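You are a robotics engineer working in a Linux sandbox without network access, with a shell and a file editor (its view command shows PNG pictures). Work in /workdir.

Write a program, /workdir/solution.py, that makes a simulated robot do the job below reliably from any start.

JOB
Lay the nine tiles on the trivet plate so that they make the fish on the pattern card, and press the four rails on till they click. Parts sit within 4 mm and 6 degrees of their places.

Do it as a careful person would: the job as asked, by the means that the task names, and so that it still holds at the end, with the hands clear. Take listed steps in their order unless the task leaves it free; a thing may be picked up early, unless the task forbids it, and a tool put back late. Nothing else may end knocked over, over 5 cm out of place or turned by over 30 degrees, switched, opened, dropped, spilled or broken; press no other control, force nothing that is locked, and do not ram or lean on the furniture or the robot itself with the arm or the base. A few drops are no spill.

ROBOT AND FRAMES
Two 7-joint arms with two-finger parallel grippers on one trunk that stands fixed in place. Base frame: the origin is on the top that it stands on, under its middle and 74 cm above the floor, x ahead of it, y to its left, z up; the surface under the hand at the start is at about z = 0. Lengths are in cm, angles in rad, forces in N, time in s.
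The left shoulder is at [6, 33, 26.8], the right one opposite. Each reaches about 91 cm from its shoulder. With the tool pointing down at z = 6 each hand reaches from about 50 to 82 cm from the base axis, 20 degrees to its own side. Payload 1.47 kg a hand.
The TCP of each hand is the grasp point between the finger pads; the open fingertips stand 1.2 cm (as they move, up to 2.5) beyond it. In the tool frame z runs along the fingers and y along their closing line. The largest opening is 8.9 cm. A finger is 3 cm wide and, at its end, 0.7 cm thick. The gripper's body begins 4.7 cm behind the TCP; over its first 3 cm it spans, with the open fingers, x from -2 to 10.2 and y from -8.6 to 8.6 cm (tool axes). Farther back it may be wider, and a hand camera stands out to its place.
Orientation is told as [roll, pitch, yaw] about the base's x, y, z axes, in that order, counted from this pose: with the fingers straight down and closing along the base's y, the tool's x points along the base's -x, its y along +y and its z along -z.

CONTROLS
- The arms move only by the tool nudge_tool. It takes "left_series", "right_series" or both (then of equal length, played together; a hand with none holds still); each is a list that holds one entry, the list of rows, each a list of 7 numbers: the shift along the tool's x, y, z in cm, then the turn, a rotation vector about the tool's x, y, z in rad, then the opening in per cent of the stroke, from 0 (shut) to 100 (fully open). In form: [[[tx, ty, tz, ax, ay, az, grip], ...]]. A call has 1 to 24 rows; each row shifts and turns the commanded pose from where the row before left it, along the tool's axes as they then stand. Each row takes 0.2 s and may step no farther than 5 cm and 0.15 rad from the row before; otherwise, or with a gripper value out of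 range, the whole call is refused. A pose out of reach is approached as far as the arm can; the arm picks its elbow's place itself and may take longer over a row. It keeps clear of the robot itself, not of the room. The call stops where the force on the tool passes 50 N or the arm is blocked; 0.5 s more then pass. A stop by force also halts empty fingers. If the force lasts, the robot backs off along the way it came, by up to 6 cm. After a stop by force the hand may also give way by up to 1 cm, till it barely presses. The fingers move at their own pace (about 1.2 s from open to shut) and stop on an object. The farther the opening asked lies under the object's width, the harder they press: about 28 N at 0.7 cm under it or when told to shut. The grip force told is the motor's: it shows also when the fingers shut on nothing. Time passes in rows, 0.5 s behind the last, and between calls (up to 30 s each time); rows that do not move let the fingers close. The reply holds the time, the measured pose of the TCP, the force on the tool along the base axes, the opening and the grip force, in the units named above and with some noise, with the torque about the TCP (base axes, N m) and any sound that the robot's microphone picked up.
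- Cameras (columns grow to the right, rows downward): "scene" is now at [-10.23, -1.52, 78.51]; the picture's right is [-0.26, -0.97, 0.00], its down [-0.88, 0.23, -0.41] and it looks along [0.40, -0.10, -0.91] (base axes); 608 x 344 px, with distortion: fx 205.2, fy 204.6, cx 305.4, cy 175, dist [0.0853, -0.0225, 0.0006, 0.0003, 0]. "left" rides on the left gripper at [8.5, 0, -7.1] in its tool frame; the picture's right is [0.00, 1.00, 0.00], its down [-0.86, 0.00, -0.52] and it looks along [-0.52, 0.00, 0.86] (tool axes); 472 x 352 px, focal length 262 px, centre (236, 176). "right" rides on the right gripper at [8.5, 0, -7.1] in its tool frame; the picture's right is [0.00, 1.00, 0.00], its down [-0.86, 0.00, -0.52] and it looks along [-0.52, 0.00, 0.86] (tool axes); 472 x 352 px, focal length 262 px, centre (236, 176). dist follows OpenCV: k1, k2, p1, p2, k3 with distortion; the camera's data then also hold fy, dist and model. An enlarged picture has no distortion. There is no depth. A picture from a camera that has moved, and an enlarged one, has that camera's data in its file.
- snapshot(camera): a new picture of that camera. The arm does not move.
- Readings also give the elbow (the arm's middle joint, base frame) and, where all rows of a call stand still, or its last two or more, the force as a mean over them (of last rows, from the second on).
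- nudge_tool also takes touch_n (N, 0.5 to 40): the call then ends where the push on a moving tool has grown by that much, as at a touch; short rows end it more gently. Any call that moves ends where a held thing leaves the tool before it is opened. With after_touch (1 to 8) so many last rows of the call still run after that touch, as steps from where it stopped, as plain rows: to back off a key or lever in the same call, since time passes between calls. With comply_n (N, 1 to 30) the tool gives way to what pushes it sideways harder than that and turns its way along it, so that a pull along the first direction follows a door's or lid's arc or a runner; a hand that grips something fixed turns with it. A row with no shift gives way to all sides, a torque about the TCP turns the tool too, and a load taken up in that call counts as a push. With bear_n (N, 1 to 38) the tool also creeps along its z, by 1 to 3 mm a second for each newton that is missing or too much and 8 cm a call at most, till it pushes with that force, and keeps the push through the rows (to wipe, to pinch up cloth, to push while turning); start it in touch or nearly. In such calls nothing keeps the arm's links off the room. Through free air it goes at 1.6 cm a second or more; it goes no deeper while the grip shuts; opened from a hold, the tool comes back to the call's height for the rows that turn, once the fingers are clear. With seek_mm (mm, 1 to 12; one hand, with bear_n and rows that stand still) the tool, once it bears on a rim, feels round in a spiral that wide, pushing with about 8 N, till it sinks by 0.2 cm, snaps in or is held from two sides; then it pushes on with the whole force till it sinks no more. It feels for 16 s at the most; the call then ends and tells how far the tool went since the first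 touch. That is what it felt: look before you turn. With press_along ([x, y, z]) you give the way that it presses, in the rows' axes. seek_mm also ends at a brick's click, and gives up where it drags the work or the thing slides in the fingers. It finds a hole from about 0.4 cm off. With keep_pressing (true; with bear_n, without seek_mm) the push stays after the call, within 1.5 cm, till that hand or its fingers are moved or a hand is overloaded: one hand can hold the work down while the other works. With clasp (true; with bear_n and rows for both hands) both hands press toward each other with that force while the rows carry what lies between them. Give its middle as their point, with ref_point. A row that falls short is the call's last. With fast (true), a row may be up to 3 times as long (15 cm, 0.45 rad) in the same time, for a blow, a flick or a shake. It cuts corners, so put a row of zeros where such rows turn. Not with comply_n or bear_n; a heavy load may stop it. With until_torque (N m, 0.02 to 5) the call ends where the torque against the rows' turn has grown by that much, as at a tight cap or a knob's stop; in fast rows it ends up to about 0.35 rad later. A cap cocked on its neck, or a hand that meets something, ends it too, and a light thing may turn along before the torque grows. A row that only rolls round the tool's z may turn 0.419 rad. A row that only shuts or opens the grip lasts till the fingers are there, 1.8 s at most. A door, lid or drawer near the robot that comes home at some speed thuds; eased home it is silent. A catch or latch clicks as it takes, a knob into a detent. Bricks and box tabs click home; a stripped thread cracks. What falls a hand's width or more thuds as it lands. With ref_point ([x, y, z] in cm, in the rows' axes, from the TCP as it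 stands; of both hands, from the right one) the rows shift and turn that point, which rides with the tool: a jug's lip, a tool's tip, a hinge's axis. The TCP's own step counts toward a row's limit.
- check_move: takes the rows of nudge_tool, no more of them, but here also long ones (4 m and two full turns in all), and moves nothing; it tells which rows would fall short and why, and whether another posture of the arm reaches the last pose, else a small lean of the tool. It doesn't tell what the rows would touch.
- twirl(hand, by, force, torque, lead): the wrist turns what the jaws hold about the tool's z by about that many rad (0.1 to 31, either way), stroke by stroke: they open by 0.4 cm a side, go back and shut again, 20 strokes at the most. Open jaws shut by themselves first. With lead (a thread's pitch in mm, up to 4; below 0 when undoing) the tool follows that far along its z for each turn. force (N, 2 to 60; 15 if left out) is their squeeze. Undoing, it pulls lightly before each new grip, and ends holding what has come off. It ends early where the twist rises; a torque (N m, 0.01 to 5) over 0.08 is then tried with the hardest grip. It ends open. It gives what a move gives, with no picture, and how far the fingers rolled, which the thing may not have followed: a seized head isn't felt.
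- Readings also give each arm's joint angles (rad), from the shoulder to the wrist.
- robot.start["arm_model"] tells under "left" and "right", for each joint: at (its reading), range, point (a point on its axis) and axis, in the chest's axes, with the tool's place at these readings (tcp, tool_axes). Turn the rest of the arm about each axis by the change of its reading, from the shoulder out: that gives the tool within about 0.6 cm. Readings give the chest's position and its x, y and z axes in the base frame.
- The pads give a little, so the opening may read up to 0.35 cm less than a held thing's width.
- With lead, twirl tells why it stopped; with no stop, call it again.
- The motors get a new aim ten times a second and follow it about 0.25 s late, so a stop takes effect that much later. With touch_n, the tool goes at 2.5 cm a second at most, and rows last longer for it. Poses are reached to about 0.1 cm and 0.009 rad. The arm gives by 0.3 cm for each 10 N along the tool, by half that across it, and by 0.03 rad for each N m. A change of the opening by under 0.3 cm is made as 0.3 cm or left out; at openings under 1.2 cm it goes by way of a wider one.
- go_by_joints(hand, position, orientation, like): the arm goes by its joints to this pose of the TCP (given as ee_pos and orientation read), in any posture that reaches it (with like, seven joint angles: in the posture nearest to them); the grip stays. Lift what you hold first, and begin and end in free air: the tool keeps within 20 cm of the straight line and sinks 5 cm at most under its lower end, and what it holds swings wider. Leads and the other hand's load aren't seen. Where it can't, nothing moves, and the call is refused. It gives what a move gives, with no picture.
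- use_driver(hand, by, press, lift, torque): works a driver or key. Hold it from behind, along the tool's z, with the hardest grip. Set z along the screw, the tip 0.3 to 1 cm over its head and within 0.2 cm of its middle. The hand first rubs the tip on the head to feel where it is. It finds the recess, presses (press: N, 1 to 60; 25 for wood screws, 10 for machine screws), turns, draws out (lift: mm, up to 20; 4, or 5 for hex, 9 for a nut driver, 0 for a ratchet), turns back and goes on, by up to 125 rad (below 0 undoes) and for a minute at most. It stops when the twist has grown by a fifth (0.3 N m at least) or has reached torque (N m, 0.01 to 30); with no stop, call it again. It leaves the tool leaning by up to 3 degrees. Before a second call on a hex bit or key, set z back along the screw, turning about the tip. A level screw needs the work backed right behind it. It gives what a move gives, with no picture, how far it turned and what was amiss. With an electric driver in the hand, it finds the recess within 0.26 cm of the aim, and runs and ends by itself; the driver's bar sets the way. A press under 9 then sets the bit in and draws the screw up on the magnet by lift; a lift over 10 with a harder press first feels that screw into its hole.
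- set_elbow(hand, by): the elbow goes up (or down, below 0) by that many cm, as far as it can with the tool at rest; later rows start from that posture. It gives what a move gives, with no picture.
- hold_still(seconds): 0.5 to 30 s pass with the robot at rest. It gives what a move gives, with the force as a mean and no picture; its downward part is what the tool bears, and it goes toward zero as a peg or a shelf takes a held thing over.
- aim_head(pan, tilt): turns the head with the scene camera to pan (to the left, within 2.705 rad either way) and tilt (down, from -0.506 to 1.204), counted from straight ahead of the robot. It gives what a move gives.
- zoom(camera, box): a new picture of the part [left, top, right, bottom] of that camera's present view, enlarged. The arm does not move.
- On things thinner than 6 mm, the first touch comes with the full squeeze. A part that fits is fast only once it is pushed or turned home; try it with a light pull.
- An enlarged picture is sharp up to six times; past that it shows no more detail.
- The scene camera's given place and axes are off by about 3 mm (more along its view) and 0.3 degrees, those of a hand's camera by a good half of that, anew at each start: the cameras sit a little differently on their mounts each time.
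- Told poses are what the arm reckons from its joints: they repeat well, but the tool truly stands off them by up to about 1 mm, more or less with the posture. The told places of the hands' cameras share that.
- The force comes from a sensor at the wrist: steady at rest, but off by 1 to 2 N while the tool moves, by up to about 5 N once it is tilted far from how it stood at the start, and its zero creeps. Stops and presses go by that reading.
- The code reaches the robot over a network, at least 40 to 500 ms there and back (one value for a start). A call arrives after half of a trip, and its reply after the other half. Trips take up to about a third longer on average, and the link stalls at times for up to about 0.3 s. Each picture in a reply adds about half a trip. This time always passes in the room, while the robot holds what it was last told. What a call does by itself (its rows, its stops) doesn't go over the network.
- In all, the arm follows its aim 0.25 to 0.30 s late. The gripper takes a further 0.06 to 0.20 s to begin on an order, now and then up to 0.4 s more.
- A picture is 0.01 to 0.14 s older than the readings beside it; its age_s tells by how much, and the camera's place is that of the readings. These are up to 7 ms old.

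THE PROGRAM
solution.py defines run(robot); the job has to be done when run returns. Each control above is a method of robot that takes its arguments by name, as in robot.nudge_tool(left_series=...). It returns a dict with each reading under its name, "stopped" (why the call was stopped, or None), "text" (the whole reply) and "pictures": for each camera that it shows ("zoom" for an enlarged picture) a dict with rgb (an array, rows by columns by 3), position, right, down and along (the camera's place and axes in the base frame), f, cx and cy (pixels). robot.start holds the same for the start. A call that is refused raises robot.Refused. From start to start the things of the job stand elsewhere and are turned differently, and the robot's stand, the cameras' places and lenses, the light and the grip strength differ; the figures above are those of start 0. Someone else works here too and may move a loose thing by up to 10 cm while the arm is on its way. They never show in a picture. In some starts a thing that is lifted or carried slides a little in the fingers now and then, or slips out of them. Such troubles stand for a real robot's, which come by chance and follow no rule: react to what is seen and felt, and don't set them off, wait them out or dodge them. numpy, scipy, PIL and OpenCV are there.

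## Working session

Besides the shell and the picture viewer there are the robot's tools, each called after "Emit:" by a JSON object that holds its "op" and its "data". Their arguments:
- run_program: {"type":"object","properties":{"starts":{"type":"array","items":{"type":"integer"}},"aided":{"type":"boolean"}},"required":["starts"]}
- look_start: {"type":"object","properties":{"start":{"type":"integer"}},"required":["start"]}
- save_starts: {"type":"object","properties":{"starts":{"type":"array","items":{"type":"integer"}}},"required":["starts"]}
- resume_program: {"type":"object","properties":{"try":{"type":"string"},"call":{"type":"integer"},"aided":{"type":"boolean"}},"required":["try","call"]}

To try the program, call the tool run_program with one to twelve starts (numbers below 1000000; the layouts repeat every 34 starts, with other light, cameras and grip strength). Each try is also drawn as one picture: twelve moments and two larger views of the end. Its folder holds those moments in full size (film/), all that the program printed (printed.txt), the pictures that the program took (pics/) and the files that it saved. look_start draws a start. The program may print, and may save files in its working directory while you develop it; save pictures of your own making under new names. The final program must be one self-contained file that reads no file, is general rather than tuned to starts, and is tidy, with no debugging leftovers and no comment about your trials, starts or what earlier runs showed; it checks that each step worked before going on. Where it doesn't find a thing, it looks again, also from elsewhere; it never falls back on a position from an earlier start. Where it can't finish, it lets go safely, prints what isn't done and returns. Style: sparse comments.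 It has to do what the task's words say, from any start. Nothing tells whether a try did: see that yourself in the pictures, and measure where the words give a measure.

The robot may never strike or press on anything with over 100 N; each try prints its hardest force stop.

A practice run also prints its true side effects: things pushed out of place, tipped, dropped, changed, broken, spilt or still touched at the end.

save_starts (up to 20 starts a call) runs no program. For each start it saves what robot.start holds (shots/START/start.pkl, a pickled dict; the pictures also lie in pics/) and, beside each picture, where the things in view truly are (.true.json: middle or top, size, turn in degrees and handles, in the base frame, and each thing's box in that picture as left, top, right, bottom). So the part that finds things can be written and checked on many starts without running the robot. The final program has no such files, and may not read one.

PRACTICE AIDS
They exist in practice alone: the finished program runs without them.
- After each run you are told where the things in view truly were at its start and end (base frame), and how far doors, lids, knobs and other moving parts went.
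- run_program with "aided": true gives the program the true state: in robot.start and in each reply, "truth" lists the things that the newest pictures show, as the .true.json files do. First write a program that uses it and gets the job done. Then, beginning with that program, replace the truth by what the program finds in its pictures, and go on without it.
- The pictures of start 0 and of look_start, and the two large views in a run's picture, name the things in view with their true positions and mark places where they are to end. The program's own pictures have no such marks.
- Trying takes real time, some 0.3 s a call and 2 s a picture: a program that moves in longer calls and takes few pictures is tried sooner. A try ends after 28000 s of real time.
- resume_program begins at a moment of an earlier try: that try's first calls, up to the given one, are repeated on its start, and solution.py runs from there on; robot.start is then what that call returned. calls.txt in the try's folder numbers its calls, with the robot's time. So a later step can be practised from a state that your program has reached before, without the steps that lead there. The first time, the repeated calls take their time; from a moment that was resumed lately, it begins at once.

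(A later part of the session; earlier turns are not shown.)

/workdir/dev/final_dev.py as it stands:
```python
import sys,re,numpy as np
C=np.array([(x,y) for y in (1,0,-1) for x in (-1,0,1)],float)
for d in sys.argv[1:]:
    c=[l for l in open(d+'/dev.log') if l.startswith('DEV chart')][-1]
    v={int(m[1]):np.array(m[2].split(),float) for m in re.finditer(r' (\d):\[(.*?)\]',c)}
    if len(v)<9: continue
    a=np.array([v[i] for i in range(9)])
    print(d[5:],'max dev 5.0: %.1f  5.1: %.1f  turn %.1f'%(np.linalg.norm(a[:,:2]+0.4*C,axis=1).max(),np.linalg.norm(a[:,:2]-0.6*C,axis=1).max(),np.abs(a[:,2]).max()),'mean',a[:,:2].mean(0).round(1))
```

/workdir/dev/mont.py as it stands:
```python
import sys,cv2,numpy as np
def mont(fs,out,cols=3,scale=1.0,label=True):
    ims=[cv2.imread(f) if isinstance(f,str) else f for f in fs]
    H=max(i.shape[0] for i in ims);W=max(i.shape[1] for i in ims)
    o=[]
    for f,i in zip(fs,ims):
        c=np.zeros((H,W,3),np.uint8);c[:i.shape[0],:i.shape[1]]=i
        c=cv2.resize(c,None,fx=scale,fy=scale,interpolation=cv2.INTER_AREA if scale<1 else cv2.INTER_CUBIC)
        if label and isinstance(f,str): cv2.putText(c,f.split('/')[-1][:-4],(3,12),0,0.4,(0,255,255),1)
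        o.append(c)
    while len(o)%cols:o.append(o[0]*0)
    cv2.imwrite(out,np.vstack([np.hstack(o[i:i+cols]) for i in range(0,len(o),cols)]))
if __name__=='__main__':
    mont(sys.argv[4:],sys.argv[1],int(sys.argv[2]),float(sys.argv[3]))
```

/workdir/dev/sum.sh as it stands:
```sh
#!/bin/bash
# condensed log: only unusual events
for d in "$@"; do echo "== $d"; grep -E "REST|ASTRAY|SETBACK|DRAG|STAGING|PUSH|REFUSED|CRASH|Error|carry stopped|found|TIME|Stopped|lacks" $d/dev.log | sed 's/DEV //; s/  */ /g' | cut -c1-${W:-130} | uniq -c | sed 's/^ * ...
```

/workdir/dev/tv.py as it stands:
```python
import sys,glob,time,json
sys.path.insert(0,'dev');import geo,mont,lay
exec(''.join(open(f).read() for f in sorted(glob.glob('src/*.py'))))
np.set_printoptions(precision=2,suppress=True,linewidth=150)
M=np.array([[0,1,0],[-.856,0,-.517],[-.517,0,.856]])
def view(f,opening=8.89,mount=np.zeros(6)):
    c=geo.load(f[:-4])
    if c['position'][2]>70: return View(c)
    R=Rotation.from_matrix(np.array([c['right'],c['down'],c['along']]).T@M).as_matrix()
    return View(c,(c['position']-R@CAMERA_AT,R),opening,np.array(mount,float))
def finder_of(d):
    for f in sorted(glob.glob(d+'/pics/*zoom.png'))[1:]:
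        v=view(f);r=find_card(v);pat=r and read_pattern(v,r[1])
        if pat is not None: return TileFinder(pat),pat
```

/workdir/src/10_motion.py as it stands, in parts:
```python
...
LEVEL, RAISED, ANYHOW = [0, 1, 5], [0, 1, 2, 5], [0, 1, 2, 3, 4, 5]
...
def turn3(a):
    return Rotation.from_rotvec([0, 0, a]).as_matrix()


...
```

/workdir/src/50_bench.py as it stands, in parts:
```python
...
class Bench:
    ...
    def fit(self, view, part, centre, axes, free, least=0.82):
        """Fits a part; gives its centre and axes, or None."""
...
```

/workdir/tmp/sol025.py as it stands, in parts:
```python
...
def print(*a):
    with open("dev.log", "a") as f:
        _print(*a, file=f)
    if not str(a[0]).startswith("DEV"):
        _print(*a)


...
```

```bash
cd /workdir; cp solution.py tmp/sol027.py; W=150 dev/sum.sh runs/027_*; python dev/final_dev.py runs/027_* 2>&1 | tail -15
```

```text
== runs/027_start100
head survey 11 True lacks [1, 6] [0, 1, 0, 1]
STAGING [27. -9. -1.4] right 0.4 7.3 0.0 [0. 0. 1.4]
STAGING [27. -9. 1.4] right 2.5 4.7 0.25 [-0. -0.6 1.7]
STAGING [27. -9. 2.4] right 4.4 2.9 0.5 [-0. -1.1 1.8]
STAGING [27. 15. 1.7] right 0.1 7.4 0.0 [0. 0. 1.4]
STAGING [ 30. -48. 2.] right 2.1 5.1 0.25 [-0.6 0. 1.7]
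STAGING [30. -3. 1.4] right 2.9 2.8 0.0 [0. 0. 1.6]
PUSH tile 2 left [0. 1.] excess 0.14 aim -0.02 0.0 2.8 room 0.48 cam out False
== runs/027_start68
head survey 13 True lacks [] [0, 1, 1, 0]
DRAG tile 2 [ 2.1 -5.1] right 0.1 [ 0.22 -0.47 -0.85]
STAGING [ 45. -33. 6.6] right 6.2 2.6 0.0 [0. 0. 1.4]
PUSH tile 5 right [1. 0.] excess 0.26 aim -0.02 0.0 2.8 room 0.48 cam out False
STAGING [24. -9. 2.4] left 4.3 2.0 0.25 [-0.6 0. 1.7]
PUSH tile 2 left [0. 1.] excess 0.27 aim -0.02 0.0 2.8 room 0.48 cam out False
PUSH tile 1 left [0. 1.] excess 0.17 aim -0.02 -0.3 2.8 room 0.48 cam out False
PUSH tile 2 left [0. 1.] excess 0.15 aim -0.07 0.0 2.8 room 0.48 cam out False
STAGING [21. 6. -1.5] right 0.5 3.7 0.0 [0. 0. 1.6]
== runs/027_start69
head survey 13 True lacks [] [0, 1, 0, 1]
STAGING [48. 36. -0.1] left 2.5 3.1 0.25 [ 0.6 -0. 1.7]
STAGING [48. 36. 0.] left 5.8 2.3 0.5 [-0. -1.1 1.8]
carry stopped stopped in row 13 (right hand): the held thing left the tool; the commanded pose is now the measured one [30.7 21.3 5.8]
SETBACK tile 1 is not in the fingers 261.6 
found tile 1 [29.5 21.5 1.2] [0. 0.] 
head survey 13 True lacks [] [0, 1, 0, 1]
STAGING [33. 33. 3.2] right 3.2 4.0 0.5 [0. 1.1 1.8]
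STAGING [48. 33. -2.4] left 2.3 3.2 0.0 [0. 0. 1.4]
PUSH tile 8 left [ 0. -1.] excess 0.19 aim -0.02 0.0 2.8 room 0.48 cam out False
carry stopped stopped in row 13 (left hand): the held thing left the tool; the commanded pose is now the measured one [56.5 26.7 6.1]
SETBACK a long rail is not in the fingers 631.0 
found a long rail [58.9 31.4 1.2] [0. 0.] 
head survey 13 True lacks [] [0, 1, 0, 1]
== runs/027_start71
head survey 9 True lacks [2, 3, 5, 9] [0, 1, 0, 1]
STAGING [30. -6. 0.9] left 3.6 4.8 0.5 [1.1 0. 1.8]
SETBACK tile 6 is not in the fingers 253.7 
found tile 6 [17.1 7.9 1.2] [0. 0.] 
head survey 13 True lacks [] [0, 1, 0, 1]
STAGING [27. 9. 1.] left 1.4 5.1 0.25 [-0. -0.6 1.7]
STAGING [27. 9. 1.5] left 4.1 4.8 0.5 [-1.1 0. 1.8]
STAGING [27. -6. -0.5] right 2.3 2.9 0.25 [0. 0.6 1.7]
STAGING [27. 9. 7.4] left 2.7 5.1 0.25 [-0. -0.6 1.7]
PUSH tile 4 left [-1. 0.] excess 0.14 aim -0.02 0.0 2.8 room 0.48 cam out True
PUSH tile 7 right [-1. 0.] excess 0.11 aim -0.02 0.0 2.8 room 0.48 cam out True
STAGING [27. 3. 2.1] left 0.8 7.6 0.0 [0. 0. 1.6]
PUSH tile 9 left [1. 0.] excess 0.18 aim -0.02 0.0 2.8 room 0.48 cam out True
STAGING [24. 12. 6.2] left 6.7 1.3 0.0 [5.5 0. 1.6]
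PUSH tile 1 right [0. 1.] excess 0.15 aim -0.02 -0.3 2.8 room 0.48 cam out True
PUSH tile 2 right [0. 1.] excess 0.16 aim -0.02 0.0 2.8 room 0.48 cam out True
PUSH tile 3 right [0. 1.] excess 0.12 aim -0.02 0.4 2.8 room 0.47 cam out True
== runs/027_start72
head survey 13 True lacks [] [0, 0, 1, 1]
carry stopped stopped in row 5 (left hand): the held thing left the tool; the commanded pose is now the measured one [ 30.9 -17.9 5.6]
SETBACK tile 4 is not in the fingers 158.6 
found tile 4 [ 30.7 -20.9 1.2] [0. 0.] 
head survey 13 True lacks [] [0, 0, 1, 1]
carry stopped stopped in row 5 (left hand): the held thing left the tool; the commanded pose is now the measured one [ 20.8 -13.6 5.7]
SETBACK tile 6 is not in the fingers 215.0 
found tile 6 [ 19.5 -15.7 1.2] [0. 0.] 
head survey 13 True lacks [] [0, 0, 1, 1]
STAGING [ 24. -12. -0.7] left 8.5 -0.1 0.25 [ 0.6 -0. 1.7]
DRAG tile 1 [ 3.9 -3.9] right 1.3 [-0.39 -0.34 -0.85]
STAGING [33. 39. -1.9] left 2.3 8.4 0.5 [0. 1.1 1.8]
PUSH tile 1 left [-1. 0.] excess 0.2 aim -0.02 0.0 2.8 room 0.48 cam out False
PUSH tile 4 left [-1. 0.] excess 0.16 aim -0.02 0.0 2.8 room 0.48 cam out False
STAGING [30. 42. -1.1] left 4.2 2.8 0.0 [5.5 0. 1.6]
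carry stopped stopped in row 14 (right hand): the held thing left the tool; the commanded pose is now the measured one [ 34.9 -13.1 6.1]
SETBACK a short rail is not in the fingers 666.9 
found a short rail [ 34.7 -15.9 1.2] [0. 0.] 
head survey 13 True lacks [] [0, 1, 1, 0]
PUSH tile 3 right [1. 0.] excess 0.12 aim -0.02 0.0 2.8 room 0.48 cam out False
PUSH tile 6 right [1. 0.] excess 0.16 aim -0.02 0.0 2.8 room 0.48 cam out False
PUSH tile 9 right [1. 0.] excess 0.15 aim -0.02 0.0 2.8 room 0.48 cam out False
STAGING [ 27. -18. -1.] left 1.8 6.6 0.0 [-5.5 0. 1.6]
STAGING [ 27. -18. -1.] left 1.0 3.8 0.0 [0. 0. 1.6]
SETBACK a short rail is not in the fingers 768.8 
found a short rail [ 26.4 -18.1 1.2] [0. 0.] 
head survey 13 True lacks [] [0, 1, 1, 0]
PUSH tile 3 left [1. 0.] excess 0.09 aim -0.07 0.0 2.8 room 0.48 cam out True
PUSH tile 6 left [1. 0.] excess 0.05 aim -0.07 0.0 2.8 room 0.48 cam out True
PUSH tile 8 left [ 0. -1.] excess 0.14 aim -0.02 0.0 2.8 room 0.48 cam out False
PUSH tile 7 left [ 0. -1.] excess 0.12 aim -0.02 0.3 2.8 room 0.48 cam out False
carry stopped stopped in row 6 (left hand): the held thing left the tool; the commanded pose is now the measured one [ 34.5 -16.9 6. ]
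SETBACK a long rail is not in the fingers 906.6 
found a long rail [ 37.8 -20. 2.2] [0. 0.] ON EDGE
head survey 13 True lacks [] [0, 1, 0, 1]
STAGING [ 30. -24. 2.3] left 0.3 8.5 0.0 [0. 0. 1.6]
STAGING [ 30. -24. 2.3] left 1.3 8.5 0.0 [3.5 0. 1.6]
SETBACK a long rail is not in the fingers 931.8 
found a long rail [ 37.9 -20. 2.2] [0. 0.] ON EDGE
head survey 13 True lacks [] [0, 1, 0, 1]
PUSH tile 9 left [ 0. -1.] excess 0.1 aim -0.02 -0.4 2.8 room 0.47 cam out False
PUSH tile 8 left [ 0. -1.] excess 0.04 aim -0.07 0.0 2.8 room 0.48 cam out False
STAGING [ 30. -24. 2.3] left 1.3 8.5 0.0 [-3.5 0. 1.6]
PUSH tile 2 left [0. 1.] excess 0.27 aim -0.02 0.0 2.8 room 0.48 cam out True
PUSH tile 3 left [0. 1.] excess 0.24 aim -0.02 0.5 2.8 room 0.47 cam out True
PUSH tile 1 left [0. 1.] excess 0.15 aim -0.02 -0.1 2.8 room 0.48 cam out True
PUSH tile 1 left [0. 1.] excess 0.12 aim -0.07 -0.1 2.8 room 0.48 cam out True
PUSH tile 2 left [0. 1.] excess 0.13 aim -0.07 0.0 2.8 room 0.48 cam out True
== runs/027_start73
head survey 12 True lacks [7] [0, 1, 0, 1]
carry stopped stopped in row 9 (right hand): the held thing left the tool; the commanded pose is now the measured one [ 33.3 -42.4 5.9]
SETBACK tile 1 is not in the fingers 279.6 
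found tile 1 [ 31.7 -45.9 1.2] [0. 0.] 
head survey 13 True lacks [] [0, 1, 0, 1]
STAGING [ 30. -48. 1.9] right 2.4 8.5 0.5 [-0. -1.1 1.8]
carry stopped stopped in row 8 (right hand): the held thing left the tool; the commanded pose is now the measured one [ 34.5 -37.4 5.8]
SETBACK tile 7 is not in the fingers 401.9 
found tile 7 [ 32.6 -41.2 1.2] [0. 0.] 
head survey 13 True lacks [] [0, 1, 0, 1]
PUSH tile 9 right [1. 0.] excess 0.13 aim -0.02 0.0 2.8 room 0.48 cam out True
PUSH tile 2 right [0. 1.] excess 0.3 aim -0.02 0.0 2.8 room 0.48 cam out False
== runs/027_start77
head survey 13 True lacks [] [0, 0, 1, 1]
STAGING [ 30. -30. 3.1] right 5.5 2.1 0.5 [-1.1 0. 1.8]
STAGING [ 54. -42. 1.9] right 4.7 1.9 0.25 [-0. -0.6 1.7]
SETBACK tile 1 is not in the fingers 286.9 
found tile 1 [ 49.6 -53.1 1.2] [0. 0.] 
head survey 13 True lacks [] [0, 0, 1, 1]
SETBACK tile 1 is not in the fingers 316.3 
found tile 1 [41.4 -8.2 2.1] [0. 0.] 
head survey 13 True lacks [] [0, 0, 1, 1]
PUSH tile 1 left [-1. 0.] excess 0.73 aim -0.02 0.2 2.8 room 0.48 cam out False
PUSH tile 4 left [-1. 0.] excess 0.26 aim -0.02 0.0 2.8 room 0.48 cam out False
PUSH tile 1 right [0. 1.] excess 0.87 aim -0.02 -0.4 2.8 room 0.47 cam out False
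SETBACK a long rail does not go onto its pins 680.5 
== runs/027_start78
head survey 11 False lacks [1, 8] [0, 1, 1, 0]
STAGING [27. 6. 0.5] right 6.8 1.3 0.5 [1.1 0. 1.8]
STAGING [ 30. -48. 2.] right 2.0 8.2 0.5 [-0. -1.1 1.8]
PUSH tile 1 left [-1. 0.] excess 0.14 aim -0.02 0.0 2.8 room 0.48 cam out False
PUSH tile 7 left [-1. 0.] excess 0.17 aim -0.02 0.0 2.8 room 0.48 cam out False
PUSH tile 4 left [-1. 0.] excess 0.13 aim -0.02 0.0 2.8 room 0.48 cam out False
PUSH tile 9 left [1. 0.] excess 0.17 aim -0.02 0.0 2.8 room 0.48 cam out True
PUSH tile 6 left [1. 0.] excess 0.16 aim -0.02 0.0 2.8 room 0.48 cam out True
PUSH tile 3 left [1. 0.] excess 0.15 aim -0.02 0.0 2.8 room 0.48 cam out True
PUSH tile 2 right [0. 1.] excess 0.2 aim -0.02 0.0 2.8 room 0.48 cam out True
PUSH tile 1 right [0. 1.] excess 0.16 aim -0.02 -0.3 2.8 room 0.48 cam out True
== runs/027_start80
head survey 12 True lacks [9] [1, 1, 0, 0]
STAGING [42. 39. 2.] left 7.8 2.3 0.5 [0. 1.1 1.8]
STAGING [33. 39. -1.8] left 2.5 5.1 0.5 [0. 1.1 1.8]
carry stopped stopped in row 1 (left hand): the held thing left the tool; the commanded pose is now the measured one [31.7 26.8 5.9]
SETBACK tile 1 is not in the fingers 281.4 
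found tile 1 [31.5 28.3 1.2] [0. 0.] 
head survey 13 True lacks [] [1, 1, 0, 0]
DRAG tile 1 [-1.3 3.2] right 8.0 [ 0. 0. -1.]
SETBACK tile 1 is not where it was seen 323.9 
found tile 1 [31.4 28.4 1.2] [0. 0.] 
head survey 13 True lacks [] [1, 1, 0, 0]
DRAG tile 1 [0. 5.5] right 8.4 [ 0. 0. -1.]
SETBACK tile 1 is not where it was seen 337.7 
found tile 1 [31.4 28.4 1.2] [0. 0.] 
head survey 13 True lacks [] [1, 1, 0, 0]
DRAG tile 1 [0. 5.5] right 8.4 [ 0. 0. -1.]
SETBACK tile 1 is not where it was seen 352.2 
found tile 1 [31.4 28.4 1.2] [0. 0.] 
head survey 13 True lacks [] [1, 1, 0, 0]
DRAG tile 1 [0. 5.5] right 8.4 [ 0. 0. -1.]
STAGING [33. 39. 3.] left 4.3 5.1 0.25 [-0.6 0. 1.7]
DRAG tile 1 [-1.3 3.2] right 7.9 [ 0.09 -0.21 -0.97]
STAGING [33. 39. 3.] left 1.2 5.1 0.25 [-0.6 0. 1.7]
ASTRAY right [ 0.32 -0.89 0.26 1.58 0.3 2.41 1.36] [ 0.7 -0.83 0.22 1.6 0.23 2.34 1.66]
STAGING [30. 48. 2.7] left 1.7 5.1 0.25 [-0. -0.6 1.7]
PUSH tile 1 left [-1. 0.] excess 0.13 aim -0.02 0.0 2.8 room 0.48 cam out True
PUSH tile 4 left [-1. 0.] excess 0.12 aim -0.02 0.0 2.8 room 0.48 cam out True
PUSH tile 9 left [1. 0.] excess 0.12 aim -0.02 0.0 2.8 room 0.48 cam out True
PUSH tile 6 left [1. 0.] excess 0.13 aim -0.02 0.0 2.8 room 0.48 cam out True
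PUSH tile 7 left [ 0. -1.] excess 0.12 aim -0.02 0.3 2.8 room 0.48 cam out False
PUSH tile 7 left [ 0. -1.] excess 0.13 aim -0.07 0.2 2.8 room 0.48 cam out False
== runs/027_start82
head survey 13 True lacks [] [0, 1, 0, 1]
PUSH tile 4 left [-1. 0.] excess 0.18 aim -0.02 0.0 2.8 room 0.48 cam out False
PUSH tile 4 left [-1. 0.] excess 0.12 aim -0.07 0.0 2.8 room 0.48 cam out False
PUSH tile 9 left [ 0. -1.] excess 0.11 aim -0.02 -0.3 2.8 room 0.48 cam out False
PUSH tile 2 left [0. 1.] excess 0.16 aim -0.02 0.0 2.8 room 0.48 cam out True
== runs/027_start93
head survey 12 True lacks [4] [0, 1, 0, 1]
SETBACK tile 5 does not sit well in the fingers 75.3 
SETBACK tile 5 does not sit well in the fingers 100.9 
SETBACK tile 5 does not sit well in the fingers 125.8 
SETBACK tile 5 does not sit well in the fingers 150.7 
SETBACK tile 5 does not sit well in the fingers 175.6 
SETBACK tile 5 does not sit well in the fingers 200.6 
PUSH tile 5 right [0. 1.] excess 0.24 aim -0.02 0.0 2.8 room 0.48 cam out False
STAGING [ 27. -39. 7.8] right 7.5 1.8 0.5 [-0. -1.1 1.8]
STAGING [ 30. -48. 1.5] right 1.1 5.1 0.25 [-0. -0.6 1.7]
carry stopped stopped in row 13 (left hand): the held thing left the tool; the commanded pose is now the measured one [ 26.8 -16.2 5.8]
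SETBACK tile 7 is not in the fingers 526.1 
found tile 7 [ 26.8 -17.8 2.1] [0. 0.] 
head survey 13 True lacks [] [0, 1, 0, 1]
DRAG tile 7 [-5.1 -2.1] left 3.6 [ 0. 0. -1.]
STAGING [ 30. -48. -1.6] right 3.5 3.5 0.25 [0. 0.6 1.7]
STAGING [ 30. -48. 3.2] right 11.2 0.8 0.25 [-0.6 0. 1.7]
PUSH tile 8 right [-1. 0.] excess 0.25 aim -0.02 0.0 2.8 room 0.48 cam out True
PUSH tile 1 right [-1. 0.] excess 0.15 aim -0.02 0.0 2.8 room 0.48 cam out True
PUSH tile 4 right [-1. 0.] excess 0.12 aim -0.02 0.0 2.8 room 0.48 cam out True
PUSH tile 6 left [1. 0.] excess 0.14 aim -0.02 0.0 2.8 room 0.48 cam out True
PUSH tile 3 left [1. 0.] excess 0.14 aim -0.02 0.0 2.8 room 0.48 cam out True
carry stopped stopped in row 4 (right hand): the held thing left the tool; the commanded pose is now the measured one [ 48.3 -43.7 6.2]
SETBACK a short rail is not in the fingers 795.9 
found a short rail [ 51.6 -44.3 1.2] [0. 0.] 
head survey 13 True lacks [] [0, 1, 1, 0]
PUSH tile 9 right [1. 0.] excess 0.12 aim -0.02 0.0 2.8 room 0.48 cam out True
PUSH tile 1 left [0. 1.] excess 0.27 aim -0.02 -0.2 2.8 room 0.48 cam out True
PUSH tile 3 left [0. 1.] excess 0.22 aim -0.02 0.5 2.8 room 0.47 cam out True
PUSH tile 2 left [0. 1.] excess 0.2 aim -0.02 0.0 2.8 room 0.48 cam out True
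== runs/027_start95
head survey 11 True lacks [1, 7] [0, 1, 0, 1]
STAGING [21. 12. 1.5] left 1.2 4.4 0.25 [-0. -0.6 1.7]
STAGING [27. 3. 2.8] left 7.9 0.7 0.5 [0. 1.1 1.8]
DRAG tile 6 [ 5.1 -2.1] left 1.1 [ 0.15 -0.5 -0.85]
STAGING [ 27. -48. -1.4] right 1.9 4.8 0.25 [0. 0.6 1.7]
STAGING [24. 6. 0.2] right 7.4 2.1 0.5 [ 1.1 -0. 1.8]
STAGING [27. 15. 1.1] right 0.2 4.0 0.0 [0. 0. 1.4]
PUSH tile 4 left [-1. 0.] excess 0.18 aim -0.02 0.0 2.8 room 0.48 cam out False
PUSH tile 1 left [-1. 0.] excess 0.17 aim -0.02 0.0 2.8 room 0.48 cam out False
PUSH tile 7 left [-1. 0.] excess 0.14 aim -0.02 0.0 2.8 room 0.48 cam out False
STAGING [27. 9. -1.6] right 0.7 7.6 0.0 [0. 0. 1.6]
PUSH tile 3 right [0. 1.] excess 0.14 aim -0.02 0.3 2.8 room 0.48 cam out True
027_start100 max dev 5.0: 1.9  5.1: 1.4  turn 0.4 mean [-0.3 -0.2]
027_start68 max dev 5.0: 1.5  5.1: 1.2  turn 0.3 mean [0.1 0.5]
027_start69 max dev 5.0: 1.9  5.1: 1.1  turn 0.4 mean [-0.3  0.6]
027_start71 max dev 5.0: 2.8  5.1: 2.1  turn 1.3 mean [-0.6 -1.2]
027_start72 max dev 5.0: 3.1  5.1: 2.2  turn 0.3 mean [-1.6 -0.4]
027_start73 max dev 5.0: 1.6  5.1: 1.0  turn 0.7 mean [-0.1 -0. ]
027_start77 max dev 5.0: 1.6  5.1: 1.0  turn 0.3 mean [0.1 0.1]
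027_start78 max dev 5.0: 2.6  5.1: 2.2  turn 1.1 mean [-0.3 -1.3]
027_start80 max dev 5.0: 1.7  5.1: 1.1  turn 0.5 mean [-0.6 -0. ]
027_start82 max dev 5.0: 1.4  5.1: 1.0  turn 0.4 mean [-0. -0.]
027_start93 max dev 5.0: 2.3  5.1: 2.0  turn 0.4 mean [-1.4 -0.4]
027_start95 max dev 5.0: 1.4  5.1: 1.1  turn 0.4 mean [0.5 0. ]
```

```bash
cd /workdir && sed -n 1,50p runs/027_start93/dev.log | cut -c1-200
```

```text
DEV head survey 12 True lacks [4] [0, 1, 0, 1]
DEV plan tile 5 [29.8  3.4  1.2] ('right', 0.3, 7.4, 0) t 45.8
DEV mount right 4 [ 0.1757 -0.0026 -0.1007  0.0003 -0.004   0.    ] [ 32.07 -12.73  -1.56]
DEV refind [-0.17 -0.07 -0.  ] 0.0 [0. 0.]
DEV gripped 5.0 27.0 [0.01 0.   0.03] depth 0.87
DEV plate [0.1 0.  0. ] [66.  8.] 0 -0.05
Setback: tile 5 does not sit well in the fingers.
DEV SETBACK tile 5 does not sit well in the fingers 75.3 
DEV plan tile 5 [29.6  3.3  1.2] ('right', 0.3, 7.4, 0) t 87.5
DEV refind [ 0.03 -0.04  0.  ] 0.0 [0. 0.]
DEV gripped 5.0 27.4 [ 0.04 -0.    0.05] depth 0.85
DEV plate [-0.1  0.  -0. ] [71.  8.] 0 -0.05
Setback: tile 5 does not sit well in the fingers.
DEV SETBACK tile 5 does not sit well in the fingers 100.9 
DEV plan tile 5 [29.6  3.3  1.2] ('right', 0.3, 7.4, 0) t 112.3
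DEV refind [-0.   -0.07 -0.  ] 0.01 [0. 0.]
DEV gripped 5.0 27.2 [ 0.03  0.02 -0.03] depth 0.93
DEV plate [0.1 0.  0. ] [69.  8.] 0 -0.06
Setback: tile 5 does not sit well in the fingers.
DEV SETBACK tile 5 does not sit well in the fingers 125.8 
DEV plan tile 5 [29.6  3.2  1.2] ('right', 0.3, 7.4, 0) t 137.3
DEV refind [-0.09 -0.    0.  ] 0.0 [0. 0.]
DEV gripped 5.0 27.5 [-0.04  0.06  0.01] depth 0.89
DEV plate [-0.1 -0.  -0. ] [73.  7.] 0 -0.05
Setback: tile 5 does not sit well in the fingers.
DEV SETBACK tile 5 does not sit well in the fingers 150.7 
DEV plan tile 5 [29.5  3.2  1.2] ('right', 0.3, 7.4, 0) t 162.0
DEV refind [-0.18 -0.04  0.  ] 0.0 [0. 0.]
DEV gripped 5.0 26.7 [ 0.06 -0.1  -0.01] depth 0.91
DEV plate [ 0.2 -0.1  0.1] [73.  8.] 0 -0.04
Setback: tile 5 does not sit well in the fingers.
DEV SETBACK tile 5 does not sit well in the fingers 175.6 
DEV plan tile 5 [29.3  3.2  1.2] ('right', 0.3, 7.4, 0) t 187.1
DEV refind [ 0.03 -0.04  0.  ] 0.0 [0. 0.]
DEV gripped 5.0 27.3 [ 0.01 -0.09  0.04] depth 0.86
DEV plate [-0.1  0.1 -0.1] [61.  8.] 0 -0.06
Setback: tile 5 does not sit well in the fingers.
DEV SETBACK tile 5 does not sit well in the fingers 200.6 
DEV plan tile 5 [29.4  3.1  1.2] ('right', 0.3, 7.4, 0) t 212.8
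DEV refind [-0.11 -0.07  0.  ] 0.01 [0. 0.]
DEV gripped 5.0 27.0 [ 0.01 -0.05  0.11] depth 0.79
DEV plate [0.1 0.  0. ] [35.  7.] 0 -0.07
DEV held 0.81 [-0.11  0.11 -0.21] [ 4.2 -4.1  0.9] [-3.9 -4.3]
DEV lowered 0.54
DEV plate [ 0.1  0.2 -0. ] [110. 101.] 4 -0.01
DEV chart 4:[1.  1.8 1.5]
DEV plate [ 0.1 -0.8 -0. ] [87. 20.] 4 0.01
DEV PUSH tile 5 right [0. 1.] excess 0.24 aim -0.02 0.0 2.8 room 0.48 cam out False
DEV pushed [-1.   0.1] 0.01 None [0.0, 0.2, -0.1]
DEV plate [-0.3  0.8  0. ] [111. 102.] 4 0.0
```

```bash
cd /workdir && cat dev/pics.py; python dev/pics.py runs/027_start93 60 105; python dev/pics.py runs/027_start93 215 235;  python dev/pics.py runs/027_start80 280 375; python dev/pics.py runs/027_start72 900 1010
```

```text
import sys,glob
d=sys.argv[1]
pics=[f.split('/')[-1] for f in sorted(glob.glob(d+'/pics/*.png'),key=lambda f:int(f.split('/')[-1].split('_')[0])) if '/000_' not in f]
calls=[l.split() for l in open(d+'/calls.txt') if 'snapshot' in l or 'zoom' in l]
lo,hi=(float(sys.argv[2]),float(sys.argv[3])) if len(sys.argv)>2 else (0,1e9)
print(len(pics),len(calls))
for p,c in zip(pics,calls):
    if lo<=float(c[1])<=hi: print(p,c[0],c[1])
108 108
047_right.png 39 60.6
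051_right.png 42 64.7
057_right.png 47 75.3
067_right.png 55 90.3
074_right.png 60 101.0
108 108
146_right.png 120 215.8
152_right.png 125 226.6
99 99
199_left.png 167 289.3
201_left.png 169 291.7
207_right.png 174 306.0
210_right.png 176 312.1
212_right.png 178 314.9
214_right.png 180 317.7
217_right.png 183 324.0
221_right.png 186 331.0
224_right.png 189 337.8
227_right.png 192 345.5
231_right.png 195 352.4
234_right.png 198 360.2
237_right.png 201 366.1
240_right.png 203 371.9
113 113
529_left.png 477 914.3
531_left.png 479 916.9
534_left.png 482 923.3
536_left.png 484 925.9
546_left.png 493 939.6
548_left.png 495 942.0
551_left.png 498 946.4
559_left.png 506 959.1
562_left.png 509 963.6
570_left.png 517 976.2
573_left.png 520 982.6
587_left.png 533 1007.3
```

```bash
cd /workdir && R=runs/027_start; python dev/mont.py tmp/m.png 3 1 ${R}93/pics/{051,057,152}_right.png ${R}80/pics/{217,221,237}_right.png ${R}72/pics/{531,534,536,551,562,573}_left.png
```

```text
(no output)
```

View /workdir/tmp/m.png

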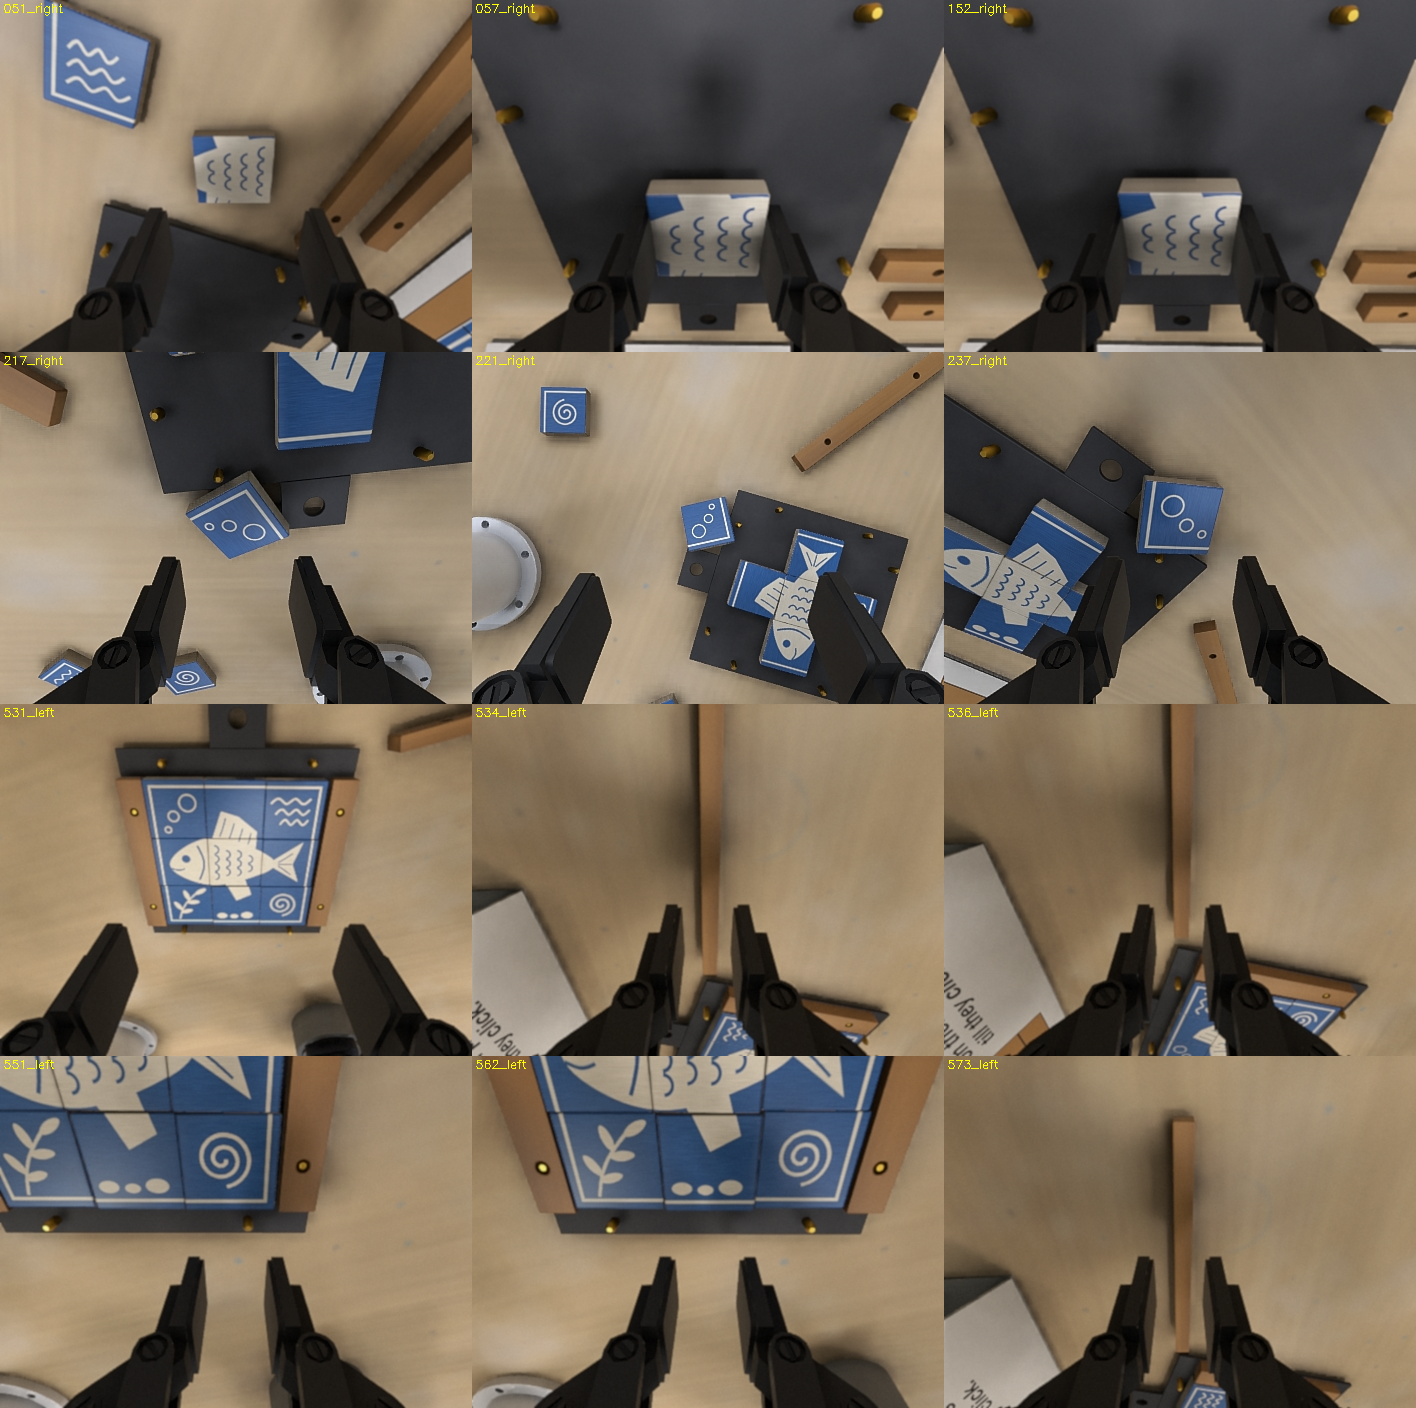

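```bash
cd /workdir && grep -n "mount" runs/027_start80/dev.log runs/027_start93/dev.log; grep -n -A42 "281.4" runs/027_start80/dev.log | cut -c1-160; cat > tmp/t43.py <<'EOF'
exec(open('dev/tv.py').read())
d='runs/027_start93';F,pat=finder_of(d)
mount=[0.1757,-0.0026,-0.1007,0.0003,-0.004,0.]
for f in ('057','074','152'):
    v=view(f'{d}/pics/{f}_right.png',5.0,mount)
    p,R=v.tool
    axes=turn3(-1.56);c=np.r_[p[:2],p[2]-1.4]
    for blurs in ((0.2,0),(0.1,0),(0,),(0.2,)):
        for free in (ANYHOW,RAISED,LEVEL):
            a,b,m=F.fit(v,4,c,axes,free,blurs)
            print(f,blurs,len(free),(a-c),np.degrees(Rotation.from_matrix(axes.T@b).as_rotvec()),round(m,3))
EOF
python tmp/t43.py
```

```text
runs/027_start80/dev.log:3:DEV mount left 4 [ 2.572e-01  1.220e-02  1.085e-01 -4.000e-04  8.000e-04 -1.000e-04] [37.559 16.634  0.895]
runs/027_start80/dev.log:63:DEV mount right 4 [-0.0278 -0.0607  0.141  -0.0002 -0.0016  0.0003] [37.43  16.799  0.896]
runs/027_start93/dev.log:3:DEV mount right 4 [ 0.1757 -0.0026 -0.1007  0.0003 -0.004   0.    ] [ 32.07 -12.73  -1.56]
runs/027_start93/dev.log:77:DEV mount left 4 [ 0.2107  0.1443 -0.1069 -0.0012 -0.0021 -0.0007] [ 32.141 -12.758  -1.56 ]
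56:DEV SETBACK tile 1 is not in the fingers 281.4 
57-DEV found tile 1 [31.5 28.3  1.2] [0. 0.] 
58-DEV head survey 13 True lacks [] [1, 1, 0, 0]
59-DEV plate [ 0.2 -0.5  0. ] [121.  84.] 20 -0.03
60-DEV chart 5:[-0.4  0.2  0.7] 1:[-0.6  0.4 -1. ] 4:[-0.7 -0.4  0.7] 7:[-0.6 -0.8  0.5] 3:[-0.8 -0.   0.6]
61-DEV plan tile 1 [31.5 28.3  1.2] None t 291.6
62-DEV DRAG tile 1 [-1.3  3.2] right 8.0 [ 0.  0. -1.]
63-DEV mount right 4 [-0.0278 -0.0607  0.141  -0.0002 -0.0016  0.0003] [37.43  16.799  0.896]
64-Setback: tile 1 is not where it was seen.
65-DEV SETBACK tile 1 is not where it was seen 323.9 
66-DEV found tile 1 [31.4 28.4  1.2] [0. 0.] 
67-DEV head survey 13 True lacks [] [1, 1, 0, 0]
68-DEV plan tile 1 [31.4 28.4  1.2] None t 330.8
69-DEV DRAG tile 1 [0.  5.5] right 8.4 [ 0.  0. -1.]
70-Setback: tile 1 is not where it was seen.
71-DEV SETBACK tile 1 is not where it was seen 337.7 
72-DEV found tile 1 [31.4 28.4  1.2] [0. 0.] 
73-DEV head survey 13 True lacks [] [1, 1, 0, 0]
74-DEV plan tile 1 [31.4 28.4  1.2] None t 345.4
75-DEV DRAG tile 1 [0.  5.5] right 8.4 [ 0.  0. -1.]
76-Setback: tile 1 is not where it was seen.
77-DEV SETBACK tile 1 is not where it was seen 352.2 
78-DEV found tile 1 [31.4 28.4  1.2] [0. 0.] 
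79-DEV head survey 13 True lacks [] [1, 1, 0, 0]
80-DEV plan tile 1 [31.4 28.4  1.2] None t 360.1
81-DEV DRAG tile 1 [0.  5.5] right 8.4 [ 0.  0. -1.]
82-DEV refind [-0.02  0.01  0.73] 0.22 [-5.  11.7]
83-DEV plan tile 1 [31.3 28.4  1.9] None t 365.9
84-DEV STAGING [33. 39.  3.] left 4.3 5.1 0.25 [-0.6  0.   1.7]
85-DEV DRAG tile 1 [-1.3  3.2] right 7.9 [ 0.09 -0.21 -0.97]
86-DEV refind [-0.08 -0.   -0.08] 0.0 [-5.1 11.6]
87-DEV plan tile 1 [29.9 31.7  1.9] None t 383.0
88-DEV STAGING [33. 39.  3.] left 1.2 5.1 0.25 [-0.6  0.   1.7]
89-DEV refind [ 0.6  -0.78 -0.65] 0.22 [0. 0.]
90-DEV plan tile 1 [30.5 30.9  1.2] ('right', 1.5, 6.9, 0) t 395.6
91-DEV refind [-0.13  0.09  0.  ] 0.0 [0. 0.]
92-DEV gripped 4.99 20.1 [-0.11 -0.   -0.04] depth 0.74
93-DEV plate [ 0.2  0.3 -0.1] [11. 16.] 10 -0.05
94-DEV held 0.97 [-0.03 -0.12  0.02] [-0.2 -0.1  0. ] [ 0.3 -0.2]
95-DEV lowered 0.74
96-DEV plate [-0.4 -0.3  0. ] [120.  95.] 24 -0.03
97-DEV chart 5:[-0.1  0.1 -0.4] 1:[ 0.   0.1 -0.2] 4:[-1.  -0.5  0.4] 7:[-1.1 -0.8  0.6] 3:[-1.5 -0.6 -0.2] 0:[-0.5 -0.4  0.2]
98-DEV plan tile 3 [30.  54.2  1.2] ('left', 1.8, 7.6, 0) t 433.1
057 (0.2, 0) 6 [-0.03 -0.02  0.08] [-10.13  11.18  -2.67] 0.632
057 (0.2, 0) 4 [ 0.01 -0.   -0.02] [ 0.    0.   -0.57] 0.916
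057 (0.2, 0) 3 [-0.01 -0.    0.  ] [ 0.    0.   -0.53] 0.918
057 (0.1, 0) 6 [-0.04 -0.    0.02] [-0.71  0.32 -0.34] 0.921
057 (0.1, 0) 4 [ 0.01 -0.   -0.02] [ 0.    0.   -0.54] 0.918
057 (0.1, 0) 3 [-0.01 -0.    0.  ] [ 0.    0.   -0.52] 0.919
057 (0,) 6 [-0.04 -0.    0.02] [-0.71  0.31 -0.33] 0.921
057 (0,) 4 [ 0.   -0.   -0.02] [ 0.    0.   -0.53] 0.919
057 (0,) 3 [-0.01 -0.    0.  ] [ 0.    0.   -0.51] 0.919
057 (0.2,) 6 [-0.13 -0.03  0.18] [-12.72  11.8   -2.6 ] 0.814
057 (0.2,) 4 [ 0.11 -0.03 -0.14] [ 0.    0.   -2.15] 0.889
057 (0.2,) 3 [-0.01 -0.02  0.  ] [ 0.    0.   -1.96] 0.888
074 (0.2, 0) 6 [ 0.08 -0.03 -0.04] [-10.56  13.32  -1.94] 0.613
074 (0.2, 0) 4 [-0.01 -0.01 -0.01] [0.   0.   0.04] 0.923
074 (0.2, 0) 3 [-0.02 -0.01  0.  ] [0.   0.   0.06] 0.923
074 (0.1, 0) 6 [-0.02 -0.01  0.  ] [0.01 0.86 0.42] 0.926
074 (0.1, 0) 4 [-0.02 -0.01 -0.  ] [0.   0.   0.07] 0.924
074 (0.1, 0) 3 [-0.02 -0.01  0.  ] [0.   0.   0.07] 0.924
074 (0,) 6 [-0.02 -0.01  0.  ] [0.02 0.86 0.41] 0.926
074 (0,) 4 [-0.02 -0.01 -0.  ] [0.   0.   0.07] 0.925
074 (0,) 3 [-0.02 -0.01  0.  ] [0.   0.   0.07] 0.925
074 (0.2,) 6 [-0.14 -0.04  0.18] [-13.64  13.54  -1.81] 0.814
074 (0.2,) 4 [ 0.11 -0.03 -0.14] [ 0.    0.   -1.64] 0.898
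074 (0.2,) 3 [-0.02 -0.03  0.  ] [ 0.    0.   -1.45] 0.898
152 (0.2, 0) 6 [-0.09 -0.01 -0.03] [-0.38  0.38 -0.41] 0.922
152 (0.2, 0) 4 [-0.06 -0.01 -0.06] [ 0.    0.   -0.59] 0.919
152 (0.2, 0) 3 [-0.11 -0.01  0.  ] [ 0.    0.   -0.52] 0.92
152 (0.1, 0) 6 [-0.08 -0.01 -0.03] [-0.37  0.4  -0.38] 0.922
152 (0.1, 0) 4 [-0.06 -0.01 -0.05] [ 0.    0.   -0.57] 0.921
152 (0.1, 0) 3 [-0.11 -0.01  0.  ] [ 0.    0.   -0.52] 0.921
152 (0,) 6 [-0.08 -0.01 -0.03] [-0.36  0.4  -0.36] 0.924
152 (0,) 4 [-0.06 -0.01 -0.05] [ 0.    0.   -0.55] 0.923
152 (0,) 3 [-0.1  -0.01  0.  ] [ 0.    0.   -0.51] 0.923
152 (0.2,) 6 [-0.15 -0.04  0.06] [-7.93  7.29 -1.87] 0.853
152 (0.2,) 4 [ 0.04 -0.04 -0.17] [ 0.    0.   -1.92] 0.89
152 (0.2,) 3 [-0.11 -0.04  0.  ] [ 0.    0.   -1.66] 0.889
```

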